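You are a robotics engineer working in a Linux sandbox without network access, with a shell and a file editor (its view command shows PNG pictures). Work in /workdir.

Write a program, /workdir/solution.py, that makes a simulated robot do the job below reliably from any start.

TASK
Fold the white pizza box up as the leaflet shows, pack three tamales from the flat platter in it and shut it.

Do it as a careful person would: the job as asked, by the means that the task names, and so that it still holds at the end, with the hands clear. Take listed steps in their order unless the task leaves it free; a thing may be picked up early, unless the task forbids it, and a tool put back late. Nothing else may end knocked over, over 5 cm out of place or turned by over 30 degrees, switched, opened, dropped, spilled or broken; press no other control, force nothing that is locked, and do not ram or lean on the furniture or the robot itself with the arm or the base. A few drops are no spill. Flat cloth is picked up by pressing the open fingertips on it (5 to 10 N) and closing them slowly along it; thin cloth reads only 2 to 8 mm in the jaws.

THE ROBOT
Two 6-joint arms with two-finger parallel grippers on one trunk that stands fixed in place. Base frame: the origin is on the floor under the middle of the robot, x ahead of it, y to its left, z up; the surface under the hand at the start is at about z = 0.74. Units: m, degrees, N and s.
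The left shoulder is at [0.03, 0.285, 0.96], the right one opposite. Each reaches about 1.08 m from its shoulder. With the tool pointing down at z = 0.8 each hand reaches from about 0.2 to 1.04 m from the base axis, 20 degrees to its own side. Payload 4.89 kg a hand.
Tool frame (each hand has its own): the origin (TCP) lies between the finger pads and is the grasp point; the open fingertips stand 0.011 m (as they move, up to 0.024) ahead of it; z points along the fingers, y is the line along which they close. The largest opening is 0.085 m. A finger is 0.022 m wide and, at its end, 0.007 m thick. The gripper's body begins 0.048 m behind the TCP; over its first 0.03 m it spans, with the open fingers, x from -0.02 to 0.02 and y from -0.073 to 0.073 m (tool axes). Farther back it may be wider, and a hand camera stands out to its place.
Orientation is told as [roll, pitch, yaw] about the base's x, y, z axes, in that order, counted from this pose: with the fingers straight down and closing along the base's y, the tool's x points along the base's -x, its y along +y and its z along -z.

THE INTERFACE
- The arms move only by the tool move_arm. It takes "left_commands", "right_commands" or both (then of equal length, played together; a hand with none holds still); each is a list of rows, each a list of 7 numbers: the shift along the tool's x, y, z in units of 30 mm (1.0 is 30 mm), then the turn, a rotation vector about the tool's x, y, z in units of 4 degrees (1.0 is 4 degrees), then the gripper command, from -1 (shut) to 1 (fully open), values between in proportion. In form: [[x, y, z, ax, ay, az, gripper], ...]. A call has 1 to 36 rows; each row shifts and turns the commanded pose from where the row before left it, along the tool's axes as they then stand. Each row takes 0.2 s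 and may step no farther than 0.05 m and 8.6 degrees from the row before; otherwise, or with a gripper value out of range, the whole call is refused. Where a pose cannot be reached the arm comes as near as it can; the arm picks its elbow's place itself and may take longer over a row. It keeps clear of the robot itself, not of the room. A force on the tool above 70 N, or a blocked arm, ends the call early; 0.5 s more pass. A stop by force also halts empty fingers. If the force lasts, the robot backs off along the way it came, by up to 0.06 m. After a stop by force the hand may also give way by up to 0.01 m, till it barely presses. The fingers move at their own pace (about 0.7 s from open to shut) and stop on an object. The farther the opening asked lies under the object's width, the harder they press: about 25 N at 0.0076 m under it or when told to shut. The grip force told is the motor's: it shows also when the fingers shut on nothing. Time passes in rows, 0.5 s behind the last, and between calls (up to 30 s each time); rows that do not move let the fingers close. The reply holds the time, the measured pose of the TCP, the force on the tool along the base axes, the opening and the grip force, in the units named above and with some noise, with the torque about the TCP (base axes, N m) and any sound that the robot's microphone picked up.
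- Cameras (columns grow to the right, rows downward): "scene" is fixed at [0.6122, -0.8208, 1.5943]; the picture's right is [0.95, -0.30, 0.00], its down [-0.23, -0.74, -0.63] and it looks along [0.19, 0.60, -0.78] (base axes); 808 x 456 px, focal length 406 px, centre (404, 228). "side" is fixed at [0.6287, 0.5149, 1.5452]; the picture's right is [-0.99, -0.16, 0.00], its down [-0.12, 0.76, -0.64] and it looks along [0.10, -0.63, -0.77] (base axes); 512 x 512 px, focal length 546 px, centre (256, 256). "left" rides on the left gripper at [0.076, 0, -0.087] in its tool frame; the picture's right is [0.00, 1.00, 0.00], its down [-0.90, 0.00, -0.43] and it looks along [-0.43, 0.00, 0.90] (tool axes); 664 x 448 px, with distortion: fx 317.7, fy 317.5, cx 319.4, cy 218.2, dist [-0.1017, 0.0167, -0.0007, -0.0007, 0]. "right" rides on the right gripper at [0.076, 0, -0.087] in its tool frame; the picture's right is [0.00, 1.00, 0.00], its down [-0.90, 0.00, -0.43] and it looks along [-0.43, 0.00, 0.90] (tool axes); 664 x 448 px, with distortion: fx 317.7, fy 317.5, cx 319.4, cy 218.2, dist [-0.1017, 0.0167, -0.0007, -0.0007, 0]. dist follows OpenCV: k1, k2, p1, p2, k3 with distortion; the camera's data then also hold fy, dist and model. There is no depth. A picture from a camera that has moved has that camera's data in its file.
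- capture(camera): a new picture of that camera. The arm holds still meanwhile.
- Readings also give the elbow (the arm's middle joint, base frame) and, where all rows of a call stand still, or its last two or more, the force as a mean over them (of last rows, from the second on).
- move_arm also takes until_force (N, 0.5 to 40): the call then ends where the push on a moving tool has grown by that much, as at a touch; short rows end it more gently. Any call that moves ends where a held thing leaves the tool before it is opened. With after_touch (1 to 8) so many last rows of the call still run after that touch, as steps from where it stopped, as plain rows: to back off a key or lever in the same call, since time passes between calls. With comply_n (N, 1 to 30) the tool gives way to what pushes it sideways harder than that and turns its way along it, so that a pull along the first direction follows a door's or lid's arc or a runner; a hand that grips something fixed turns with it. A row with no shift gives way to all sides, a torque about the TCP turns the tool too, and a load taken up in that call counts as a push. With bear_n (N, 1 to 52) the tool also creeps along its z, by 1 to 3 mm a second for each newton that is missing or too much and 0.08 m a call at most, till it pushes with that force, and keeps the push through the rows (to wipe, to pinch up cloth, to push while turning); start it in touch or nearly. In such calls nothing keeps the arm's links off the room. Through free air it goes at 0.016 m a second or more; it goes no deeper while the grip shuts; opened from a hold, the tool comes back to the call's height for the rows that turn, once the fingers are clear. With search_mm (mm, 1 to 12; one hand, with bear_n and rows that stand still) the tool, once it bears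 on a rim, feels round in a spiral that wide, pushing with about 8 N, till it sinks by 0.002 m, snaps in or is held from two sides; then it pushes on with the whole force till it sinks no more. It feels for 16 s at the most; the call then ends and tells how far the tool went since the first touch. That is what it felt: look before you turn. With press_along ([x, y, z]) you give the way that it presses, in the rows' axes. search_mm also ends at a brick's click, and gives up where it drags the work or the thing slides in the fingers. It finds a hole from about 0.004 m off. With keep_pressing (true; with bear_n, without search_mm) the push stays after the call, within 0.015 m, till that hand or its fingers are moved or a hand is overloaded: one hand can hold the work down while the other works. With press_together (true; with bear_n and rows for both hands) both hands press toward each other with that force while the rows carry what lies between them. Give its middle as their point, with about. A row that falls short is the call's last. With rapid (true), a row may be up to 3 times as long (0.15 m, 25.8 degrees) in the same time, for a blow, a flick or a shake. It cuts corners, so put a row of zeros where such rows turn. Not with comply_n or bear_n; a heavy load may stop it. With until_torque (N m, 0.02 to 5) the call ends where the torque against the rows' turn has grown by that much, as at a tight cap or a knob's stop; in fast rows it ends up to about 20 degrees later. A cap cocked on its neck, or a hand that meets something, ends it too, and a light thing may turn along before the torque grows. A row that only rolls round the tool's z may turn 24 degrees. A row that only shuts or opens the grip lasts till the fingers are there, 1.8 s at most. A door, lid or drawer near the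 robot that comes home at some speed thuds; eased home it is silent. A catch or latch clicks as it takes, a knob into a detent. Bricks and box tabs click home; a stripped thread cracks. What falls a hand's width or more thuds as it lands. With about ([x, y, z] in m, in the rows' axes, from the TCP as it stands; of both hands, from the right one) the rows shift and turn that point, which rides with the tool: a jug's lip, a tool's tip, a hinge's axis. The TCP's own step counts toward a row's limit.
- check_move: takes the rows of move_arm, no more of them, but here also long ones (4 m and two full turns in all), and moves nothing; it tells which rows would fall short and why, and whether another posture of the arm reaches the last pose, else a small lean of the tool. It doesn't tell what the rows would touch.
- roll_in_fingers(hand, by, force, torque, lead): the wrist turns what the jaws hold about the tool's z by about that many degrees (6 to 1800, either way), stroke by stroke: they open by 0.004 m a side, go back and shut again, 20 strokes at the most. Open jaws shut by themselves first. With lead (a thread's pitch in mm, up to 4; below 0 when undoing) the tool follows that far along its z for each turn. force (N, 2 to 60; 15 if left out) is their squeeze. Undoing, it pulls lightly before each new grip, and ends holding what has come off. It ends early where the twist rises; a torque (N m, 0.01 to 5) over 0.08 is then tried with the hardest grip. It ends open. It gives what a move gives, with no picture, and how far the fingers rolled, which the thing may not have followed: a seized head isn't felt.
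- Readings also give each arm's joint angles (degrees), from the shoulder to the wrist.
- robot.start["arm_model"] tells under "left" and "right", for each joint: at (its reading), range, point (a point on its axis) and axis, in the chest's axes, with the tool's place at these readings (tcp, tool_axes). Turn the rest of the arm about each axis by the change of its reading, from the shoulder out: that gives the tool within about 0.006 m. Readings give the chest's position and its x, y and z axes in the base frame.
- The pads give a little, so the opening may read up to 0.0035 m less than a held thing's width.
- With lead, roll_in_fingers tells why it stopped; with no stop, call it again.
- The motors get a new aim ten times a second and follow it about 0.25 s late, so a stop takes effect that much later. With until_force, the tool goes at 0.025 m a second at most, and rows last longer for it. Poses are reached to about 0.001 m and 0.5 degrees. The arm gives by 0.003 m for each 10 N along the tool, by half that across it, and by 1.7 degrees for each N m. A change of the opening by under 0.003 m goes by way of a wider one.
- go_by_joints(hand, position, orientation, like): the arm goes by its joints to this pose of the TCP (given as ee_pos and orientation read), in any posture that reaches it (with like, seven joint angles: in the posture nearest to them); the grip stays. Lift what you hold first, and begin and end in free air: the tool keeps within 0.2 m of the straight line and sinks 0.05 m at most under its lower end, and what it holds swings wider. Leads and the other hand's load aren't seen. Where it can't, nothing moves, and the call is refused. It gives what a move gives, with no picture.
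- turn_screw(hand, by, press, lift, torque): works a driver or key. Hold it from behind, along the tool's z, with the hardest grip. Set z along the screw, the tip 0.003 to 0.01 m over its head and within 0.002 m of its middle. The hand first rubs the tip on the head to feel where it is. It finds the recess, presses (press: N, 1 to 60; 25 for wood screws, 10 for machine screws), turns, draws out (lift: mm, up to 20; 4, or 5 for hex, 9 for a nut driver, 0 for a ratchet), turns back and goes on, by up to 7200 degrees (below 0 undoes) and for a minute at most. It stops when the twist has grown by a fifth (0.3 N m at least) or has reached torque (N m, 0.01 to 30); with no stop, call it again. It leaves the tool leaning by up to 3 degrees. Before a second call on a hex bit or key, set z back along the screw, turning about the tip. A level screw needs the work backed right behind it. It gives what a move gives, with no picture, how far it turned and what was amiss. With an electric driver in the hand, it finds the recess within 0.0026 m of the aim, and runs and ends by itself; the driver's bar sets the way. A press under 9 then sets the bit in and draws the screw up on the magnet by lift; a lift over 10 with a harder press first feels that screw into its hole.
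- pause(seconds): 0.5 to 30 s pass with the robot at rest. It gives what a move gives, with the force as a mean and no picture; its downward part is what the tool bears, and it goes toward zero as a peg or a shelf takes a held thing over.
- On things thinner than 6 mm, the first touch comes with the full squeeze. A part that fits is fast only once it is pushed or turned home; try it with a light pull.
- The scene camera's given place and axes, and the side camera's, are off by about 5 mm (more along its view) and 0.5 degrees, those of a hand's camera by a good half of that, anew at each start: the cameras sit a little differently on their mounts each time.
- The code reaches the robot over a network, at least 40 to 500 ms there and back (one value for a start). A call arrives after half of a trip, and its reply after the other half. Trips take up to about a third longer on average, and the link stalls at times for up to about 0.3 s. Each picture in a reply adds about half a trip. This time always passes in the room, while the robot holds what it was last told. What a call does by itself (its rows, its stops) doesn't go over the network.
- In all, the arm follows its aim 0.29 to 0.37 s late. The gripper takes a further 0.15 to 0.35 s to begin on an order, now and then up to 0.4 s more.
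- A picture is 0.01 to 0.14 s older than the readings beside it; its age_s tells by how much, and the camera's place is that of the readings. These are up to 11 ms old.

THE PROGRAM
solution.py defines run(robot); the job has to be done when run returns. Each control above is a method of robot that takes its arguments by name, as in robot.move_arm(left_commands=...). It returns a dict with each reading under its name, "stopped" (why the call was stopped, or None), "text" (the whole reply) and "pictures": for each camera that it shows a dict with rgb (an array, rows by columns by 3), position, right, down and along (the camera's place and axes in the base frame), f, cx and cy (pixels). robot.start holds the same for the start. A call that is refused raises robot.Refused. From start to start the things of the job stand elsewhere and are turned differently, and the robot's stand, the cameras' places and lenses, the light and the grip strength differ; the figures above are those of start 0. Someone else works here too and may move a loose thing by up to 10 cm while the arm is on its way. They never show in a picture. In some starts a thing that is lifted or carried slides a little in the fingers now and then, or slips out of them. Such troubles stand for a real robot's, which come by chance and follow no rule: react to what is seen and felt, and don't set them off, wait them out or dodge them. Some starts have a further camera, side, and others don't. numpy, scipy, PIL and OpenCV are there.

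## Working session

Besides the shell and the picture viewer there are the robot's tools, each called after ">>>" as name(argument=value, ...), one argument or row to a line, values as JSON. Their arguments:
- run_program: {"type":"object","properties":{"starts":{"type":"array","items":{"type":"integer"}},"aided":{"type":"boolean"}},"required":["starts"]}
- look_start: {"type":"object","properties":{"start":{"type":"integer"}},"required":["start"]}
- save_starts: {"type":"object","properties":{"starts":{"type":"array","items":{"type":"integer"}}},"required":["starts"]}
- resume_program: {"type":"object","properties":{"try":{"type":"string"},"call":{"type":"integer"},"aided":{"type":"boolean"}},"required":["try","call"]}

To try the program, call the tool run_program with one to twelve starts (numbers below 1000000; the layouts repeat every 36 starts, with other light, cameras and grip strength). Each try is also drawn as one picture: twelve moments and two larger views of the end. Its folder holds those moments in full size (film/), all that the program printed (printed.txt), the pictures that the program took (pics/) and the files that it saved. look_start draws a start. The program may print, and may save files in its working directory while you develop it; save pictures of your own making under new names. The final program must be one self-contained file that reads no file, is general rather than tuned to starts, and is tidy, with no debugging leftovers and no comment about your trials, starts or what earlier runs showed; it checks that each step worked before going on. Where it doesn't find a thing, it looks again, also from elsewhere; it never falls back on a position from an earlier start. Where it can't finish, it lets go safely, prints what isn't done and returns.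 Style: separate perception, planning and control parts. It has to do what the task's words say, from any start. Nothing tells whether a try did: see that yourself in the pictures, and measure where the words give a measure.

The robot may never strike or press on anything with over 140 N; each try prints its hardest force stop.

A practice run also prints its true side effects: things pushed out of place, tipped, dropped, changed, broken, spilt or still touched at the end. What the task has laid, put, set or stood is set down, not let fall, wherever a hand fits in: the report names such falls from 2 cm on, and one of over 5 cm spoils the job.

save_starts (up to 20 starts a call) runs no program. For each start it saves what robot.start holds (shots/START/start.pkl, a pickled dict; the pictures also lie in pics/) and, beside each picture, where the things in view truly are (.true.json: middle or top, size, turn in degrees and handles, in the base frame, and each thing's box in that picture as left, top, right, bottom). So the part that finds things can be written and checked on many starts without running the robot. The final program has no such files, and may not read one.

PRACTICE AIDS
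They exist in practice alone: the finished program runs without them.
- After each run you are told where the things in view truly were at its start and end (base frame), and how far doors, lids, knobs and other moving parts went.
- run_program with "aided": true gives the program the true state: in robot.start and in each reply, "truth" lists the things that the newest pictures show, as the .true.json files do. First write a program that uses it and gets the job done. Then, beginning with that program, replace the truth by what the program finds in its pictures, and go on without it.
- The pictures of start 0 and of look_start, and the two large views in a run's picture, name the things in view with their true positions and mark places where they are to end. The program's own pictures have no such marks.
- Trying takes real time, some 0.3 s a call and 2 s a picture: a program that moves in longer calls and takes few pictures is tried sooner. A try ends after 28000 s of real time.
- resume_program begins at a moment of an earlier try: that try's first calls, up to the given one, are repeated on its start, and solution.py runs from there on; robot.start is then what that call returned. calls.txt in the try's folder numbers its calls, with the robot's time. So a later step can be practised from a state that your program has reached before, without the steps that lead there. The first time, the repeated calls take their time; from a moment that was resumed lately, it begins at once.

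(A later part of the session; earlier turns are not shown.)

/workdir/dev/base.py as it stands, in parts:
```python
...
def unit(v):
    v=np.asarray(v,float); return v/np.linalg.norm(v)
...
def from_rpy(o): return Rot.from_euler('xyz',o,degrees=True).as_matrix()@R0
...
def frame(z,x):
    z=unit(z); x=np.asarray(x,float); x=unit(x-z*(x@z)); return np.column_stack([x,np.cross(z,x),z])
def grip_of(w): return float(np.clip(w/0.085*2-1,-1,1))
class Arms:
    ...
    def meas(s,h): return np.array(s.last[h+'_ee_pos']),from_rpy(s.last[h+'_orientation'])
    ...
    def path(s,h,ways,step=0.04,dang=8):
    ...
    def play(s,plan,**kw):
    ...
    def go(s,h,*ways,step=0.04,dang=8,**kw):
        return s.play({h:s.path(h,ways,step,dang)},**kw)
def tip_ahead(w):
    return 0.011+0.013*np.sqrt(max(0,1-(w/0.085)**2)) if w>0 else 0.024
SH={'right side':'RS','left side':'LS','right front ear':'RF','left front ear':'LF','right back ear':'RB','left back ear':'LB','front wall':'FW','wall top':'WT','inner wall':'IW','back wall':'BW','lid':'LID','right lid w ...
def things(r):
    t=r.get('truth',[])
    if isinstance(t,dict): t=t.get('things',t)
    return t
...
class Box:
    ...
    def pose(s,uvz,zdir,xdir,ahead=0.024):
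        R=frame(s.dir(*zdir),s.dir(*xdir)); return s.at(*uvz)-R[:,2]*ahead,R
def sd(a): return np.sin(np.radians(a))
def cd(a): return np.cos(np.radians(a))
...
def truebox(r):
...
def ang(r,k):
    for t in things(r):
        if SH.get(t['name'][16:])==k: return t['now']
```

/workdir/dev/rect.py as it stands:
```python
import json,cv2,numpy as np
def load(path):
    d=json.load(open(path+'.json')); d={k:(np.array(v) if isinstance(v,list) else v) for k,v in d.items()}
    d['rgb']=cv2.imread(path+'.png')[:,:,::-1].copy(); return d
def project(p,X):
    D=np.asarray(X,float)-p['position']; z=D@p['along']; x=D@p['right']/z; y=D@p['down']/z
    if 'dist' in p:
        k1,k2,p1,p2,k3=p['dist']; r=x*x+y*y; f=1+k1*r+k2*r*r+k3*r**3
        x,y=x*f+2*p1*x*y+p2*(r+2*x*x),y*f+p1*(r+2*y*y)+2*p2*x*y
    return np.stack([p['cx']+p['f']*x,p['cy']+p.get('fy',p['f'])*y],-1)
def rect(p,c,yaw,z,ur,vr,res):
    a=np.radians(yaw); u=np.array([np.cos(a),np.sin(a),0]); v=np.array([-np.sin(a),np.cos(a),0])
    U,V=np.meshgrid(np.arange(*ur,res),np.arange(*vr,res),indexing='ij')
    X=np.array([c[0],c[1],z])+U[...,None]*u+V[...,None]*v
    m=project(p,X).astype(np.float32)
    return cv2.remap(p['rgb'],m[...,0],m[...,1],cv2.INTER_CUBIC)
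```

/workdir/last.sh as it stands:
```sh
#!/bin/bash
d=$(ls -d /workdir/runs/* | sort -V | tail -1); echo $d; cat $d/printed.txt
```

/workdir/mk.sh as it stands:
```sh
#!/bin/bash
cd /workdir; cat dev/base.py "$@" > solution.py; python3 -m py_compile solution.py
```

>>> run_program(
  starts=[0],
  aided=true,
)

```text
start 0: the program ran to its end; ended at 56 s after 25 calls; force stops 0; side effects: tamale box is still touched; picture: runs/009_start0/film.png
truly, at the start (base frame, m): white pizza box middle [0.751, -0.257, 0.741], turned -171.0 degrees; tamale middle [0.725, 0.111, 0.759], turned 137.0 degrees; white pizza box inside top [0.751, -0.258, 0.743], turned -171.0 degrees; tamale middle [0.835, 0.214, 0.759], turned 136.0 degrees; tamale middle [0.78, 0.162, 0.759], turned 131.0 degrees; white pizza box right side middle [0.639, -0.274, 0.741], turned to 0.0 degrees (shut 90.0, open 0.0); white pizza box right back ear middle [0.657, -0.39, 0.741], turned to 0.0 degrees (shut 90.0, open 0.0); white pizza box right front ear middle [0.621, -0.158, 0.741], turned to -0.0 degrees (shut 90.0, open 0.0); flat platter middle [0.78, 0.162, 0.744], turned 133.0 degrees; white pizza box back wall middle [0.769, -0.373, 0.741], turned to -0.0 degrees (shut 90.0, open 0.0); white pizza box front wall middle [0.733, -0.14, 0.741], turned to -0.0 degrees (shut 90.0, open 0.0); white pizza box right lid wing middle [0.685, -0.504, 0.741], turned to 0.0 degrees (shut 90.0, open 0.0); white pizza box wall top middle [0.728, -0.11, 0.741], turned to -0.0 degrees (shut 90.0, open 0.0); white pizza box inner wall middle [0.724, -0.081, 0.741], turned to -0.0 degrees (shut 90.0, open 0.0); white pizza box lid middle [0.786, -0.485, 0.741], turned to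 0.0 degrees (shut 90.0, open 0.0); white pizza box left side middle [0.863, -0.239, 0.741], turned to 0.0 degrees (shut 90.0, open 0.0)
truly, at the end (base frame, m): white pizza box middle [0.774, -0.246, 0.741], turned -163.0 degrees; tamale middle [0.725, 0.111, 0.759], turned 137.0 degrees; white pizza box inside top [0.774, -0.248, 0.743], turned -163.0 degrees; tamale middle [0.835, 0.214, 0.759], turned 136.0 degrees; tamale middle [0.78, 0.162, 0.759], turned 131.0 degrees; white pizza box right side middle [0.677, -0.275, 0.764], turned to 57.6 degrees (shut 90.0, open 0.0); white pizza box front wall middle [0.74, -0.133, 0.742], turned to 0.1 degrees (shut 90.0, open 0.0); white pizza box wall top middle [0.731, -0.104, 0.742], turned to -0.0 degrees (shut 90.0, open 0.0); white pizza box left side middle [0.882, -0.214, 0.742], turned to 0.2 degrees (shut 90.0, open 0.0); white pizza box right front ear middle [0.644, -0.162, 0.764], turned to 0.0 degrees (shut 90.0, open 0.0); white pizza box right back ear middle [0.71, -0.387, 0.764], turned to 0.0 degrees (shut 90.0, open 0.0); white pizza box inner wall middle [0.723, -0.076, 0.742], turned to -0.0 degrees (shut 90.0, open 0.0); white pizza box left front ear middle [0.848, -0.101, 0.742], turned to 0.1 degrees (shut 90.0, open 0.0); white pizza box back wall middle [0.807, -0.359, 0.742], turned to 0.2 degrees (shut 90.0, open 0.0); white pizza box left back ear middle [0.915, -0.327, 0.742], turned to 0.3 degrees (shut 90.0, open 0.0); white pizza box right lid wing middle [0.742, -0.5, 0.742], turned to 0.0 degrees (shut 90.0, open 0.0)
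truly, parts that move: white pizza box right side turns from 90 (shut) to 0 (open) degrees: 0 at the start, 0 to 103.6 on the way, 57.6 at the end; white pizza box right back ear turns from 90 (shut) to 0 (open) degrees: 0 at the start, 0 to 0 on the way, 0 at the end; white pizza box right front ear turns from 90 (shut) to 0 (open) degrees: -0 at the start, -0 to -0 on the way, 0 at the end; white pizza box back wall turns from 90 (shut) to 0 (open) degrees: -0 at the start, -0 to 0.2 on the way, 0.2 at the end; white pizza box front wall turns from 90 (shut) to 0 (open) degrees: -0 at the start, -0 to 0.1 on the way, 0.1 at the end; white pizza box right lid wing turns from 90 (shut) to 0 (open) degrees: 0 at the start, 0 to 0 on the way, 0 at the end; white pizza box wall top turns from 90 (shut) to 0 (open) degrees: -0 at the start, -0 to -0 on the way, -0 at the end; white pizza box inner wall turns from 90 (shut) to 0 (open) degrees: -0 at the start, -0 to -0 on the way, -0 at the end
[down] t=6.3 box=[0.751, -0.257, 0.741] -171.0 t0 | FL [-9.2, 7.7, 38.8] FR [-0.5, 0.5, 1.4] z 0.7565 0.764 
edge -0.0 F [17.9  0.7  6.1] FL [-1.7 -2.3 35.3] at [1.364e+02 1.000e-01] [[0.753, -0.257]]
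a10 5.7 F [14.7  5.1 -2.1] FL [-2.9 -1.9 35. ] at [135.5   5.4] [[0.754, -0.256]]
a18 12.5 F [15.9  2.6 -0.8] FL [-3.  -1.9 35.5] at [133.9  11.5] [[0.754, -0.256]]
a26 18.8 F [17.4  3.3  0.9] FL [-3.3 -1.2 34.5] at [131.5  17. ] [[0.755, -0.256]]
a34 26.6 F [15.6  3.8  1.8] FL [-4.2 -1.5 36. ] at [128.9  23.8] [[0.755, -0.256]]
a42 35.7 F [19.5  6.3  6.8] FL [-4.5 -0.9 34.2] at [124.5  30.8] [[0.755, -0.256]]
rel 12.8 F [-0.2  0.3  0.2] FL [ 4.5 -4.4 38.4] at [151.   28.3] [[0.755, -0.256]]
rel 12.8 F [-0.2  0.8  0.3] FL [ 4.4 -4.5 39.1] at [146.7   2.6] [[0.755, -0.256]]
b30 15.4 F [ 8.6 -1.1  1. ] FL [ 3.3 -3.2 39. ] at [137.4  12. ] [[0.756, -0.256]]
b50 34.5 F [16.3  4.9  5.2] FL [ 0.6 -3.4 36.9] at [127.1  28.1] [[0.759, -0.256]]
b70 48.1 F [28.3  7.  23.2] FL [-7.6 -1.7 35. ] at [111.9  37.5] [[0.765, -0.253]]
b90 78.9 F [ 4.2 -0.6  1.1] FL [-6.6 -1.9 35.9] at [87.7 28.8] [[0.765, -0.253]]
rel 70.9 F [ 2.4 -0.2 -1. ] FL [-5.9 -2.8 36.2] at [94.8 27. ] [[0.765, -0.253]]
rel 59.9 F [ 2.6 -1.5 -0.1] FL [-6.1 -2.5 36.8] at [103.8  26.7] [[0.765, -0.253]]
rel 38.5 F [ 0.4  0.2 -0.5] FL [-6.7 -2.2 35.8] at [148.4  27.5] [[0.765, -0.253]]
rel2 38.5 F [0.4 1.  0. ] FL [-5.9 -2.7 35.7] at [148.4  27.5] [[0.765, -0.253]]
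fold115 96.0 F [4.  0.4 2.5] FL [-6.6 -1.7 35.1] at [74.2 33.9] [[0.765, -0.253]]
rel 48.3 F [-0.2  0.5  0.2] FL [-6.2 -2.9 35.7] at [140.3  32.8] [[0.765, -0.253]]
fold140 103.6 F [30.6  1.4 22. ] FL [-11.2   0.7  34.3] at [68.6 30.9] [[0.766, -0.253]]
rel 54.8 F [-0.8 -0.1  0.6] FL [-8.3 -2.7 36.5] at [138.4  33.7] [[0.766, -0.253]]
fold170 102.6 F [35.   3.9 26.8] FL [-21.6  -0.4  32.4] at [61.  18.3] [[0.774, -0.246]]
rel 57.6 F [ 0.2 -0.2  0.3] FL [-9.4 -5.6 34.5] at [139.2  31.5] [[0.774, -0.246]]
rel6 57.6 F [ 0.3 -0.1 -0.1] FL [-10.1  -5.   33.9] at [139.   31.5] [[0.774, -0.246]]
```

```bash
cd /workdir; ./last.sh | head -6
```

```text
/workdir/runs/009_start0
[down] t=6.3 box=[0.751, -0.257, 0.741] -171.0 t0 | FL [-9.2, 7.7, 38.8] FR [-0.5, 0.5, 1.4] z 0.7565 0.764 
edge -0.0 F [17.9  0.7  6.1] FL [-1.7 -2.3 35.3] at [1.364e+02 1.000e-01] [[0.753, -0.257]]
a10 5.7 F [14.7  5.1 -2.1] FL [-2.9 -1.9 35. ] at [135.5   5.4] [[0.754, -0.256]]
a18 12.5 F [15.9  2.6 -0.8] FL [-3.  -1.9 35.5] at [133.9  11.5] [[0.754, -0.256]]
a26 18.8 F [17.4  3.3  0.9] FL [-3.3 -1.2 34.5] at [131.5  17. ] [[0.755, -0.256]]
```

```bash
cd /workdir; python3 - <<'E'
s=open('dev/base.py').read()
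a=s.index('def tip_ahead'); b=s.index('SH={')
s=s[:a]+'''def tip_ahead(w):
    return 0.011-0.044+np.sqrt(0.0575**2-(w/2-0.0055)**2)
'''+s[b:]
s+='''
def cam_at(c,look,up):
    look=unit(look); Rc=frame(look,np.cross(look,up))
    C=np.array([[0,1,0],[-0.9028,0,-0.43],[-0.43,0,0.9028]]).T
    R=Rot.from_matrix(Rc@C.T).as_matrix()
    return np.array(c)-R@np.array([0.076,0,-0.087]),R
'''
open('dev/base.py','w').write(s)
E
cat > dev/e3.py <<'E'
def run(robot):
    A=Arms(robot); B=Box((0.751,-0.257),-171.2)
    X=(1,0,0); D=(0,0,-1); S=[(None,)]*3
    def P(u,z): return B.pose((s*(u+11),35,z),D,X)
    zl=(0,sd(28),-cd(28)); H=lambda z,u=0:B.pose((s*(-22+u),-35,z),zl,(0,-1,0),tip_ahead(0.02))
    def rep(tag):
        e=(A.meas('right')[0]-B.o)@B.R*1000*[s,1,1]-[11,0,24]
        print(tag,ang(A.last,'RS' if s>0 else 'LS'),'F',np.round(np.array(A.last['right_ft_force'])@B.R,1),'FL',np.round(np.array(A.last['left_ft_force'])@B.R,1),'at',np.round(e[[0,2]],1),[(t['centre'][:2],t['yaw']) for t in things(A.last) if t['name']=='white pizza box'])
    for s in (1,-1):
        B=truebox(A.last)
        A.play({'left':A.path('left',[(*H(120 if s>0 else 20),grip_of(0.02)),H(20)]),
                'right':A.path('right',[(*P(146,90),-1),P(146,12)])})
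        A.play({'left':A.path('left',[H(4.5),H(-16)],0.008),'right':A.path('right',[P(143,0.3)],0.004)}); rep('down')
        r=53.2-9
        A.play({'left':A.path('left',[H(-16,5)],0.002),'right':A.path('right',[P(86.5+r,0.3)],0.004)}); rep('edge')
        A.go('right',*[P(86.5+r*cd(a),.5+r*sd(a)) for a in range(6,61,6)]); rep('lift')
        if ang(A.last,'RS' if s>0 else 'LS')<3: return
        A.play({'left':A.path('left',[H(-8,0)],0.004),'right':A.path('right',[P(125,48),P(150,28),P(146,4)],0.015)}); rep('rel')
        B=truebox(A.last)
        A.go('right',*[P(86.5+53.2*cd(a)+1.5*sd(a),min(32,53.2*sd(a)-15)) for a in range(20,91,7)],*S[:2]); rep('90')
        arc=lambda b,r=34:P(86.5+r*cd(b)+1.5*sd(b),1.5+r*sd(b)-1.5*cd(b))
        b0=90
        for a in ((130,150,165,178) if s>0 else (172,)):
            A.go('right',*[arc(b) for b in np.linspace(b0,a,2+(a-b0)//12)[1:]],*S[:2]); rep(f'fold{a}'); b0=a
        if s<0: A.last=robot.pause(seconds=5); rep('held')
        A.go('right',*[arc(b) for b in (160,140,120,100)],P(110,34),step=0.02); rep(f'rel')
        A.go('right',P(146,90)); rep('rel')
    A.play({'left':A.path('left',[H(20)],0.01)}); rep('end')
    A.play({'left':A.path('left',[H(150)]),'right':A.path('right',[P(0,150)])})
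    robot.capture(camera='scene'); robot.capture(camera='side')
    A.play({'left':A.path('left',[(*cam_at((0.72,0.02,1.0),(0,-1,-0.1),(0,0,-1)),1)]),'right':A.path('right',[((0.72,-0.25,0.92),from_rpy([0,0,0]))])}); print(A.last['text'][:60])
    robot.capture(camera='left')
    A.go('right',(None,from_rpy([0,0,-90]))); robot.capture(camera='left')
E
./mk.sh dev/e3.py
```

```text
(no output)
```

>>> run_program(
  starts=[0],
  aided=true,
)

```text
start 0: the program ran to its end; ended at 72 s after 31 calls; force stops 0; side effects: none; picture: runs/010_start0/film.png
truly, at the start (base frame, m): white pizza box middle [0.751, -0.257, 0.741], turned -171.0 degrees; tamale middle [0.725, 0.111, 0.759], turned 137.0 degrees; white pizza box inside top [0.751, -0.258, 0.743], turned -171.0 degrees; tamale middle [0.835, 0.214, 0.759], turned 136.0 degrees; tamale middle [0.78, 0.162, 0.759], turned 131.0 degrees; white pizza box right side middle [0.639, -0.274, 0.741], turned to 0.0 degrees (shut 90.0, open 0.0); white pizza box right back ear middle [0.657, -0.39, 0.741], turned to 0.0 degrees (shut 90.0, open 0.0); white pizza box right front ear middle [0.621, -0.158, 0.741], turned to -0.0 degrees (shut 90.0, open 0.0); flat platter middle [0.78, 0.162, 0.744], turned 133.0 degrees; white pizza box back wall middle [0.769, -0.373, 0.741], turned to -0.0 degrees (shut 90.0, open 0.0); white pizza box front wall middle [0.733, -0.14, 0.741], turned to -0.0 degrees (shut 90.0, open 0.0); white pizza box right lid wing middle [0.685, -0.504, 0.741], turned to 0.0 degrees (shut 90.0, open 0.0); white pizza box wall top middle [0.728, -0.11, 0.741], turned to -0.0 degrees (shut 90.0, open 0.0); white pizza box inner wall middle [0.724, -0.081, 0.741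], turned to -0.0 degrees (shut 90.0, open 0.0); white pizza box lid middle [0.786, -0.485, 0.741], turned to 0.0 degrees (shut 90.0, open 0.0); white pizza box left side middle [0.863, -0.239, 0.741], turned to 0.0 degrees (shut 90.0, open 0.0)
truly, at the end (base frame, m): white pizza box middle [0.745, -0.259, 0.741], turned -169.0 degrees; tamale middle [0.725, 0.111, 0.759], turned 137.0 degrees; white pizza box inside top [0.746, -0.261, 0.743], turned -169.0 degrees; tamale middle [0.835, 0.214, 0.759], turned 136.0 degrees; tamale middle [0.78, 0.162, 0.759], turned 131.0 degrees; white pizza box right side middle [0.659, -0.277, 0.768], turned to 85.9 degrees (shut 90.0, open 0.0); white pizza box left side middle [0.829, -0.243, 0.768], turned to 92.3 degrees (shut 90.0, open 0.0); white pizza box right front ear middle [0.62, -0.171, 0.767], turned to -36.8 degrees (shut 90.0, open 0.0); white pizza box front wall middle [0.722, -0.143, 0.742], turned to 0.1 degrees (shut 90.0, open 0.0); white pizza box right back ear middle [0.664, -0.39, 0.767], turned to -36.8 degrees (shut 90.0, open 0.0); white pizza box left front ear middle [0.826, -0.13, 0.769], turned to -39.6 degrees (shut 90.0, open 0.0); white pizza box wall top middle [0.716, -0.114, 0.742], turned to 0.0 degrees (shut 90.0, open 0.0); white pizza box back wall middle [0.769, -0.375, 0.742], turned to 0.0 degrees (shut 90.0, open 0.0); white pizza box left back ear middle [0.869, -0.348, 0.769], turned to -39.6 degrees (shut 90.0, open 0.0); white pizza box inner wall middle [0.71, -0.085, 0.742], turned to 0.0 degrees (shut 90.0, open 0.0); white pizza box lid middle [0.791, -0.486, 0.742], turned to -0.0 degrees (shut 90.0, open 0.0)
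truly, parts that move: white pizza box right side turns from 90 (shut) to 0 (open) degrees: 0 at the start, 0 to 160.8 on the way, 85.9 at the end; white pizza box right back ear turns from 90 (shut) to 0 (open) degrees: 0 at the start, -76.9 to 0 on the way, -36.8 at the end; white pizza box right front ear turns from 90 (shut) to 0 (open) degrees: -0 at the start, -77 to -0 on the way, -36.8 at the end; white pizza box back wall turns from 90 (shut) to 0 (open) degrees: -0 at the start, -0 to 0.1 on the way, 0 at the end; white pizza box front wall turns from 90 (shut) to 0 (open) degrees: -0 at the start, -0 to 0.1 on the way, 0.1 at the end; white pizza box right lid wing turns from 90 (shut) to 0 (open) degrees: 0 at the start, 0 to 0 on the way, 0 at the end; white pizza box wall top turns from 90 (shut) to 0 (open) degrees: -0 at the start, -0 to -0 on the way, 0 at the end; white pizza box inner wall turns from 90 (shut) to 0 (open) degrees: -0 at the start, -0 to -0 on the way, 0 at the end
down 0.0 F [-0.2  0.3  0.4] FL [ 7.3 -8.5 35.9] at [ 1.441e+02 -1.000e-01] [([0.751, -0.257], -171.0)]
edge -0.0 F [19.6  1.6  6.7] FL [-4.8 -3.7 33.4] at [1.367e+02 1.000e-01] [([0.753, -0.257], -171.0)]
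lift 55.7 F [18.3  1.6 16.5] FL [-6.2 -2.6 32.1] at [112.2  43.9] [([0.755, -0.257], -170.0)]
rel 24.2 F [ 0.6 -0.5  0.3] FL [ 1.3 -6.9 23.4] at [145.8   3.2] [([0.755, -0.257], -170.0)]
90 88.2 F [ 2.6 -0.2  0.9] FL [ 1.8 -6.  21.9] at [89.1 31.1] [([0.755, -0.257], -170.0)]
fold130 126.9 F [5.1 0.2 1.8] FL [-0.1 -4.8 22.4] at [66.1 28.1] [([0.756, -0.257], -170.0)]
fold150 142.0 F [ 8.4 -1.4  9.3] FL [-0.2 -3.7 21.2] at [59.7 22.2] [([0.756, -0.257], -170.0)]
fold165 149.9 F [12.5  0.4 17.4] FL [-2.1 -3.7 21.1] at [56.8 18.4] [([0.756, -0.257], -169.0)]
fold178 160.8 F [11.9 -1.1 21.2] FL [-0.5 -3.6 21.3] at [53.8 12.9] [([0.756, -0.257], -169.0)]
rel 86.4 F [ 0.4  0.1 -0.2] FL [-0.7 -4.5 23.5] at [110.2  33.4] [([0.756, -0.257], -169.0)]
rel 86.4 F [0.8 0.8 0. ] FL [-0.8 -5.  21.9] at [144.7  90.5] [([0.756, -0.257], -169.0)]
STOPPED stopped in row 4 (left hand): the held thing left the tool; the commanded pose is now the measured one
down 0.0 F [-0.8 -0.1  1.2] FL [ 2.1 -3.2 39.1] at [140.4  -0.2] [([0.748, -0.259], -169.0)]
edge 1.6 F [-9.9 -0.6  0.3] FL [13.2 -9.8 41.5] at [130.9   2.4] [([0.748, -0.259], -169.0)]
lift 53.2 F [-9.5 -0.9  5.5] FL [12.6 -8.3 42.5] at [108.9  43.7] [([0.748, -0.259], -169.0)]
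rel 22.5 F [-0.4  0.6  0.5] FL [ 0.4 -1.1 26.6] at [143.8   4.6] [([0.748, -0.259], -169.0)]
90 90.0 F [-4.6  1.4  1.2] FL [ 0.8 -1.5 26.3] at [87.3 31.5] [([0.748, -0.259], -169.0)]
fold172 148.9 F [-12.8   0.8  21.5] FL [ 0.3 -0.4 25.6] at [55.8 20.5] [([0.747, -0.26], -169.0)]
held 159.5 F [-5.9  1.7 12.1] FL [ 1.9 -0.9 26.3] at [52.8 14.8] [([0.747, -0.26], -169.0)]
rel 92.4 F [-1.1 -0.5 -0.4] FL [ 1.8 -1.4 27.3] at [108.5  34.3] [([0.747, -0.26], -169.0)]
rel 92.4 F [-0.2  0.2  0. ] FL [ 2.1 -1.  26.9] at [144.1  90.1] [([0.747, -0.26], -169.0)]
STOPPED stopped in row 3 (left hand): the held thing left the tool; the commanded pose is now the measured one
end 92.3 F [-0.4  1.1  0.5] FL [0.2 0.5 0.3] at [144.5  89.1] [([0.745, -0.259], -169.0)]
time_s: 68.7
left_ee_pos: [0.7219, -0.0965, 1.0207]
left_ori
```

```bash
cd /workdir; ./last.sh | head -4
```

```text
/workdir/runs/010_start0
down 0.0 F [-0.2  0.3  0.4] FL [ 7.3 -8.5 35.9] at [ 1.441e+02 -1.000e-01] [([0.751, -0.257], -171.0)]
edge -0.0 F [19.6  1.6  6.7] FL [-4.8 -3.7 33.4] at [1.367e+02 1.000e-01] [([0.753, -0.257], -171.0)]
lift 55.7 F [18.3  1.6 16.5] FL [-6.2 -2.6 32.1] at [112.2  43.9] [([0.755, -0.257], -170.0)]
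```

```bash
cd /workdir; ls runs/010_start0/pics | grep png; python3 -c "
from PIL import Image
import glob
f=sorted(glob.glob('runs/010_start0/pics/*left.png'))[1:]
W=Image.new('RGB',(664*2,448+512))
for i,n in enumerate(f): W.paste(Image.open(n).rotate(180),(664*i,0))
W.paste(Image.open(sorted(glob.glob('runs/010_start0/pics/*side.png'))[-1]),(0,448))
W.paste(Image.open(sorted(glob.glob('runs/010_start0/pics/*scene.png'))[-1]),(512,448))
W.save('pics/a.png')"
```

```text
000_left.png
000_right.png
000_scene.png
000_side.png
036_scene.png
037_side.png
039_left.png
042_left.png
```

View /workdir/pics/a.png

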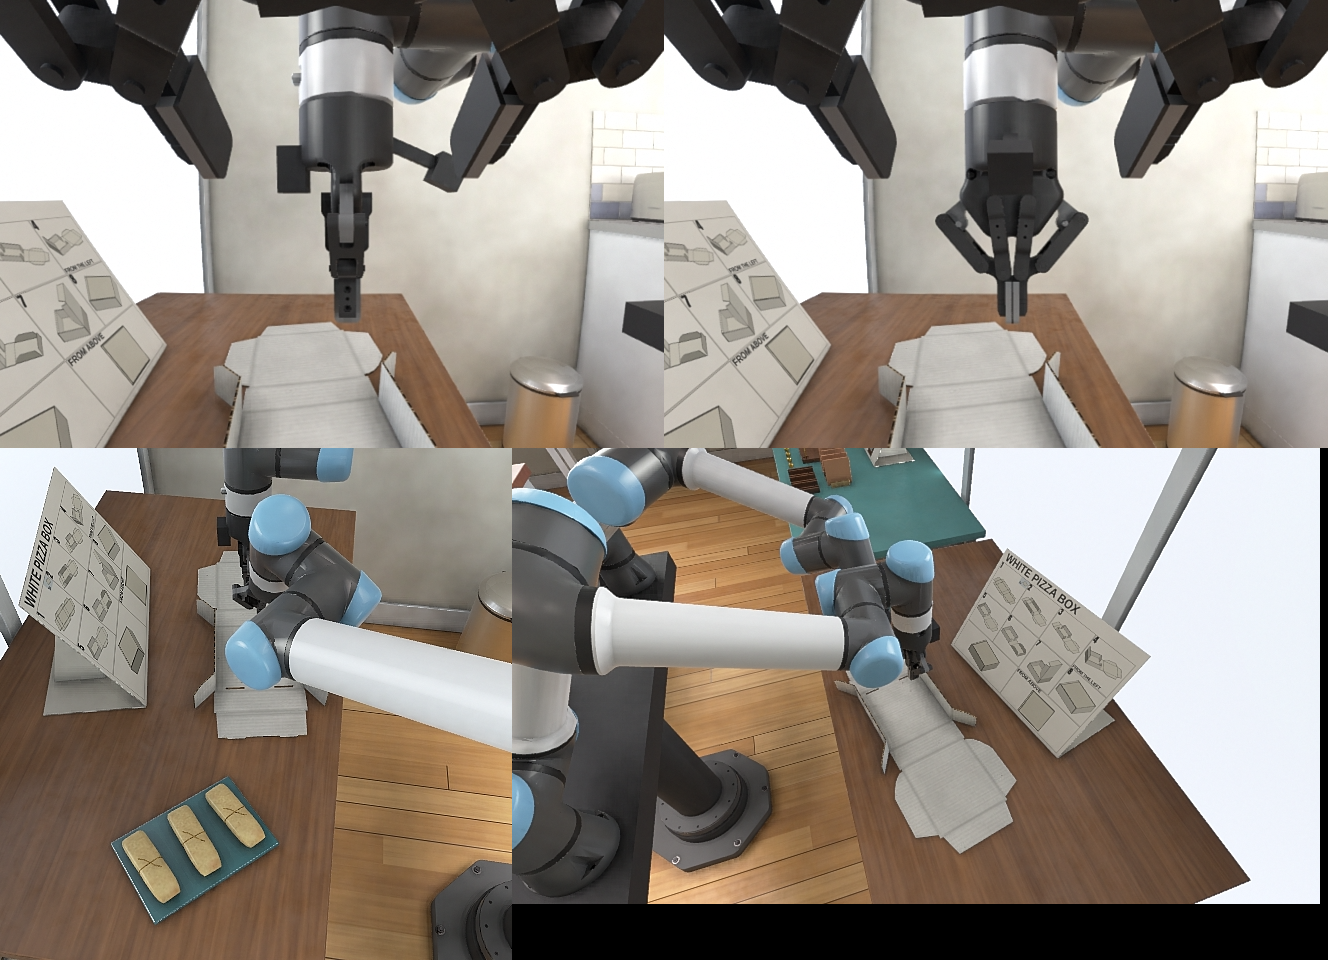

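```bash
cd /workdir; head -7 runs/010_start0/calls.txt; cat > dev/e4.py <<'E'
def run(robot):
    A=Arms(robot); B=truebox(A.last); s=1
    X=(1,0,0); D=(0,0,-1); S=[(None,)]*3
    def P(u,z): return B.pose((s*(u+11),35,z),D,X)
    def rep(tag):
        e=(A.meas('right')[0]-B.o)@B.R*1000*[s,1,1]-[11,0,24]
        print(tag,A.last['time_s'],ang(A.last,'RS'),ang(A.last,'RF'),'F',np.round(np.array(A.last['right_ft_force'])@B.R,1),'at',np.round(e[[0,2]],1))
    arc=lambda b,r=34:P(86.5+r*cd(b)+1.5*sd(b),1.5+r*sd(b)-1.5*cd(b))
    rep('s')
    for T in (0,0,0,5,10,20):
        A.go('right',arc(100),arc(112),arc(124),step=0.03); 
        if T: A.last=robot.pause(seconds=T)
        rep(f'hold{T}')
        A.go('right',arc(100),P(120,32),step=0.02); rep('rel')
    for b in (130,136):
        A.go('right',arc(100),arc(112),arc(124),arc(b),*S,step=0.03); rep(f'{b}')
        A.go('right',arc(100),P(120,32),step=0.02); rep('rel')
    A.last=robot.pause(seconds=10); rep('rel10')
E
./mk.sh dev/e4.py
```

```text
1 3.8 s move_arm
2 6.9 s move_arm
3 8.4 s move_arm
4 11.1 s move_arm
5 13.2 s move_arm
6 16.5 s move_arm
7 18.4 s move_arm
```

>>> resume_program(
  try="010_start0",
  call=6,
  aided=true,
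)

```text
start 0: the program ran to its end; ended at 88 s after 20 calls; force stops 0; side effects: tamale box is still touched; picture: runs/011_start0/film.png
truly, at the start (base frame, m): white pizza box middle [0.751, -0.257, 0.741], turned -171.0 degrees; tamale middle [0.725, 0.111, 0.759], turned 137.0 degrees; white pizza box inside top [0.751, -0.258, 0.743], turned -171.0 degrees; tamale middle [0.835, 0.214, 0.759], turned 136.0 degrees; tamale middle [0.78, 0.162, 0.759], turned 131.0 degrees; white pizza box right side middle [0.639, -0.274, 0.741], turned to 0.0 degrees (shut 90.0, open 0.0); white pizza box right back ear middle [0.657, -0.39, 0.741], turned to 0.0 degrees (shut 90.0, open 0.0); white pizza box right front ear middle [0.621, -0.158, 0.741], turned to -0.0 degrees (shut 90.0, open 0.0); flat platter middle [0.78, 0.162, 0.744], turned 133.0 degrees; white pizza box back wall middle [0.769, -0.373, 0.741], turned to -0.0 degrees (shut 90.0, open 0.0); white pizza box front wall middle [0.733, -0.14, 0.741], turned to -0.0 degrees (shut 90.0, open 0.0); white pizza box right lid wing middle [0.685, -0.504, 0.741], turned to 0.0 degrees (shut 90.0, open 0.0); white pizza box wall top middle [0.728, -0.11, 0.741], turned to -0.0 degrees (shut 90.0, open 0.0); white pizza box inner wall middle [0.724, -0.081, 0.741], turned to -0.0 degrees (shut 90.0, open 0.0); white pizza box lid middle [0.786, -0.485, 0.741], turned to 0.0 degrees (shut 90.0, open 0.0); white pizza box left side middle [0.863, -0.239, 0.741], turned to 0.0 degrees (shut 90.0, open 0.0)
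truly, at the end (base frame, m): white pizza box middle [0.757, -0.258, 0.741], turned -169.0 degrees; tamale middle [0.725, 0.111, 0.759], turned 137.0 degrees; white pizza box inside top [0.758, -0.26, 0.743], turned -169.0 degrees; tamale middle [0.835, 0.214, 0.759], turned 136.0 degrees; tamale middle [0.78, 0.162, 0.759], turned 131.0 degrees; white pizza box right side middle [0.665, -0.276, 0.767], turned to 74.7 degrees (shut 90.0, open 0.0); white pizza box front wall middle [0.735, -0.142, 0.742], turned to 0.0 degrees (shut 90.0, open 0.0); white pizza box right back ear middle [0.687, -0.391, 0.767], turned to 0.0 degrees (shut 90.0, open 0.0); white pizza box wall top middle [0.73, -0.113, 0.742], turned to -0.0 degrees (shut 90.0, open 0.0); white pizza box left side middle [0.868, -0.237, 0.742], turned to 0.1 degrees (shut 90.0, open 0.0); white pizza box left front ear middle [0.846, -0.121, 0.742], turned to 0.0 degrees (shut 90.0, open 0.0); white pizza box right front ear middle [0.643, -0.16, 0.767], turned to 0.0 degrees (shut 90.0, open 0.0); white pizza box inner wall middle [0.724, -0.084, 0.742], turned to -0.0 degrees (shut 90.0, open 0.0); white pizza box back wall middle [0.779, -0.374, 0.741], turned to 0.0 degrees (shut 90.0, open 0.0); white pizza box left back ear middle [0.89, -0.352, 0.742], turned to 0.1 degrees (shut 90.0, open 0.0); white pizza box right lid wing middle [0.7, -0.508, 0.742], turned to 0.0 degrees (shut 90.0, open 0.0)
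truly, parts that move: white pizza box right side turns from 90 (shut) to 0 (open) degrees: 0 at the start, 0 to 130.8 on the way, 74.7 at the end; white pizza box right back ear turns from 90 (shut) to 0 (open) degrees: 0 at the start, 0 to 0 on the way, 0 at the end; white pizza box right front ear turns from 90 (shut) to 0 (open) degrees: -0 at the start, -0 to -0 on the way, 0 at the end; white pizza box back wall turns from 90 (shut) to 0 (open) degrees: -0 at the start, -0 to 0.1 on the way, 0 at the end; white pizza box front wall turns from 90 (shut) to 0 (open) degrees: -0 at the start, -0 to -0 on the way, 0 at the end; white pizza box right lid wing turns from 90 (shut) to 0 (open) degrees: 0 at the start, 0 to 0 on the way, 0 at the end; white pizza box wall top turns from 90 (shut) to 0 (open) degrees: -0 at the start, -0 to -0 on the way, -0 at the end; white pizza box inner wall turns from 90 (shut) to 0 (open) degrees: -0 at the start, -0 to -0 on the way, -0 at the end
s 16.4 87.8 0.0 F [ 3.8 -0.1  1.6] at [89.6 30.6]
hold0 17.7 120.1 0.0 F [4.3 1.3 1. ] at [68.6 31.6]
rel 19.0 59.6 0.0 F [-0.3 -0.1  0.7] at [119.7  30.6]
hold0 20.5 118.1 0.0 F [ 4.3 -2.3  2.8] at [69.8 31.6]
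rel 21.8 61.7 0.0 F [-0.4 -0.6  0. ] at [120.1  34.1]
hold0 23.3 121.3 0.0 F [2.9 0.9 3.3] at [67.6 31.3]
rel 24.6 64.0 0.0 F [ 0.2  0.6 -0.9] at [117.   33.7]
hold5 31.8 123.4 0.0 F [4.3 0.9 0.6] at [66.3 30.3]
rel 33.1 71.8 0.0 F [ 0.3 -0.1  0.5] at [118.6  31.2]
hold10 45.2 121.2 0.0 F [3.  1.6 2.4] at [68.1 30.3]
rel 46.5 71.8 0.0 F [-1.3  0.2 -0.1] at [120.   31.1]
hold20 68.6 122.3 0.0 F [3.5 1.  0.3] at [66.9 30.9]
rel 69.9 71.8 0.0 F [ 0.5 -0.4  0. ] at [119.3  30.1]
130 72.2 126.0 0.0 F [5.1 0.1 0. ] at [65.4 29.4]
rel 73.5 72.8 0.0 F [-0.1 -0.4 -0.7] at [119.9  33.4]
136 75.8 130.8 0.0 F [ 2.9 -0.9  3.3] at [62.7 28. ]
rel 77.3 74.7 0.0 F [-0.  -0.6 -0.1] at [118.8  32.2]
rel10 87.9 74.7 0.0 F [ 0.2  0.3 -0.5] at [118.5  32.4]
```

```bash
cd /workdir; python3 - <<'E'
import sys; sys.path.insert(0,'/workdir/dev')
from rect import *
W=np.zeros((4*230,9*200,3),np.uint8)
for s in range(36):
    p=load(f'shots/{s}/pics/000_scene')
    im=rect(p,(0,0),0,0.74,(0.4,1.32),(-1.0,0.6),0.004)[::-1,::-1].copy()
    im=cv2.resize(im,(200*2//1,230))
    for x in(0.5,0.6,0.7,0.8,0.9,1.0): 
        y=int((1.32-x)/0.004); cv2.line(im,(0,y),(14,y),(255,255,0),1)
    cv2.line(im,(150,0),(150,230),(255,0,0),1); cv2.line(im,(0,180),(400,180),(255,0,0),1)
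    cv2.putText(im,str(s),(15,15),0,0.6,(255,0,0),2)
    if s==0: W=np.zeros((8*173,5*300,3),np.uint8)
    W[(s//5)*173:(s//5+1)*173,(s%5)*300:(s%5+1)*300]=cv2.resize(im,(300,173),interpolation=cv2.INTER_AREA)
cv2.imwrite('pics/a.png',W[:,:,::-1])
E
for g in egl osmesa glfw; do MUJOCO_GL=$g timeout 20 python3 -c "
import mujoco
m=mujoco.MjModel.from_xml_string('<mujoco><worldbody><geom size=\"1\"/></worldbody></mujoco>');r=mujoco.Renderer(m);print('$g ok')" 2>&1 | tail -1; done
```

```text
AttributeError: 'NoneType' object has no attribute 'eglQueryString'
AttributeError: 'NoneType' object has no attribute 'glGetError'
mujoco.FatalError: an OpenGL platform library has not been loaded into this process, this most likely means that a valid OpenGL context has not been created before mjr_makeContext was called
```

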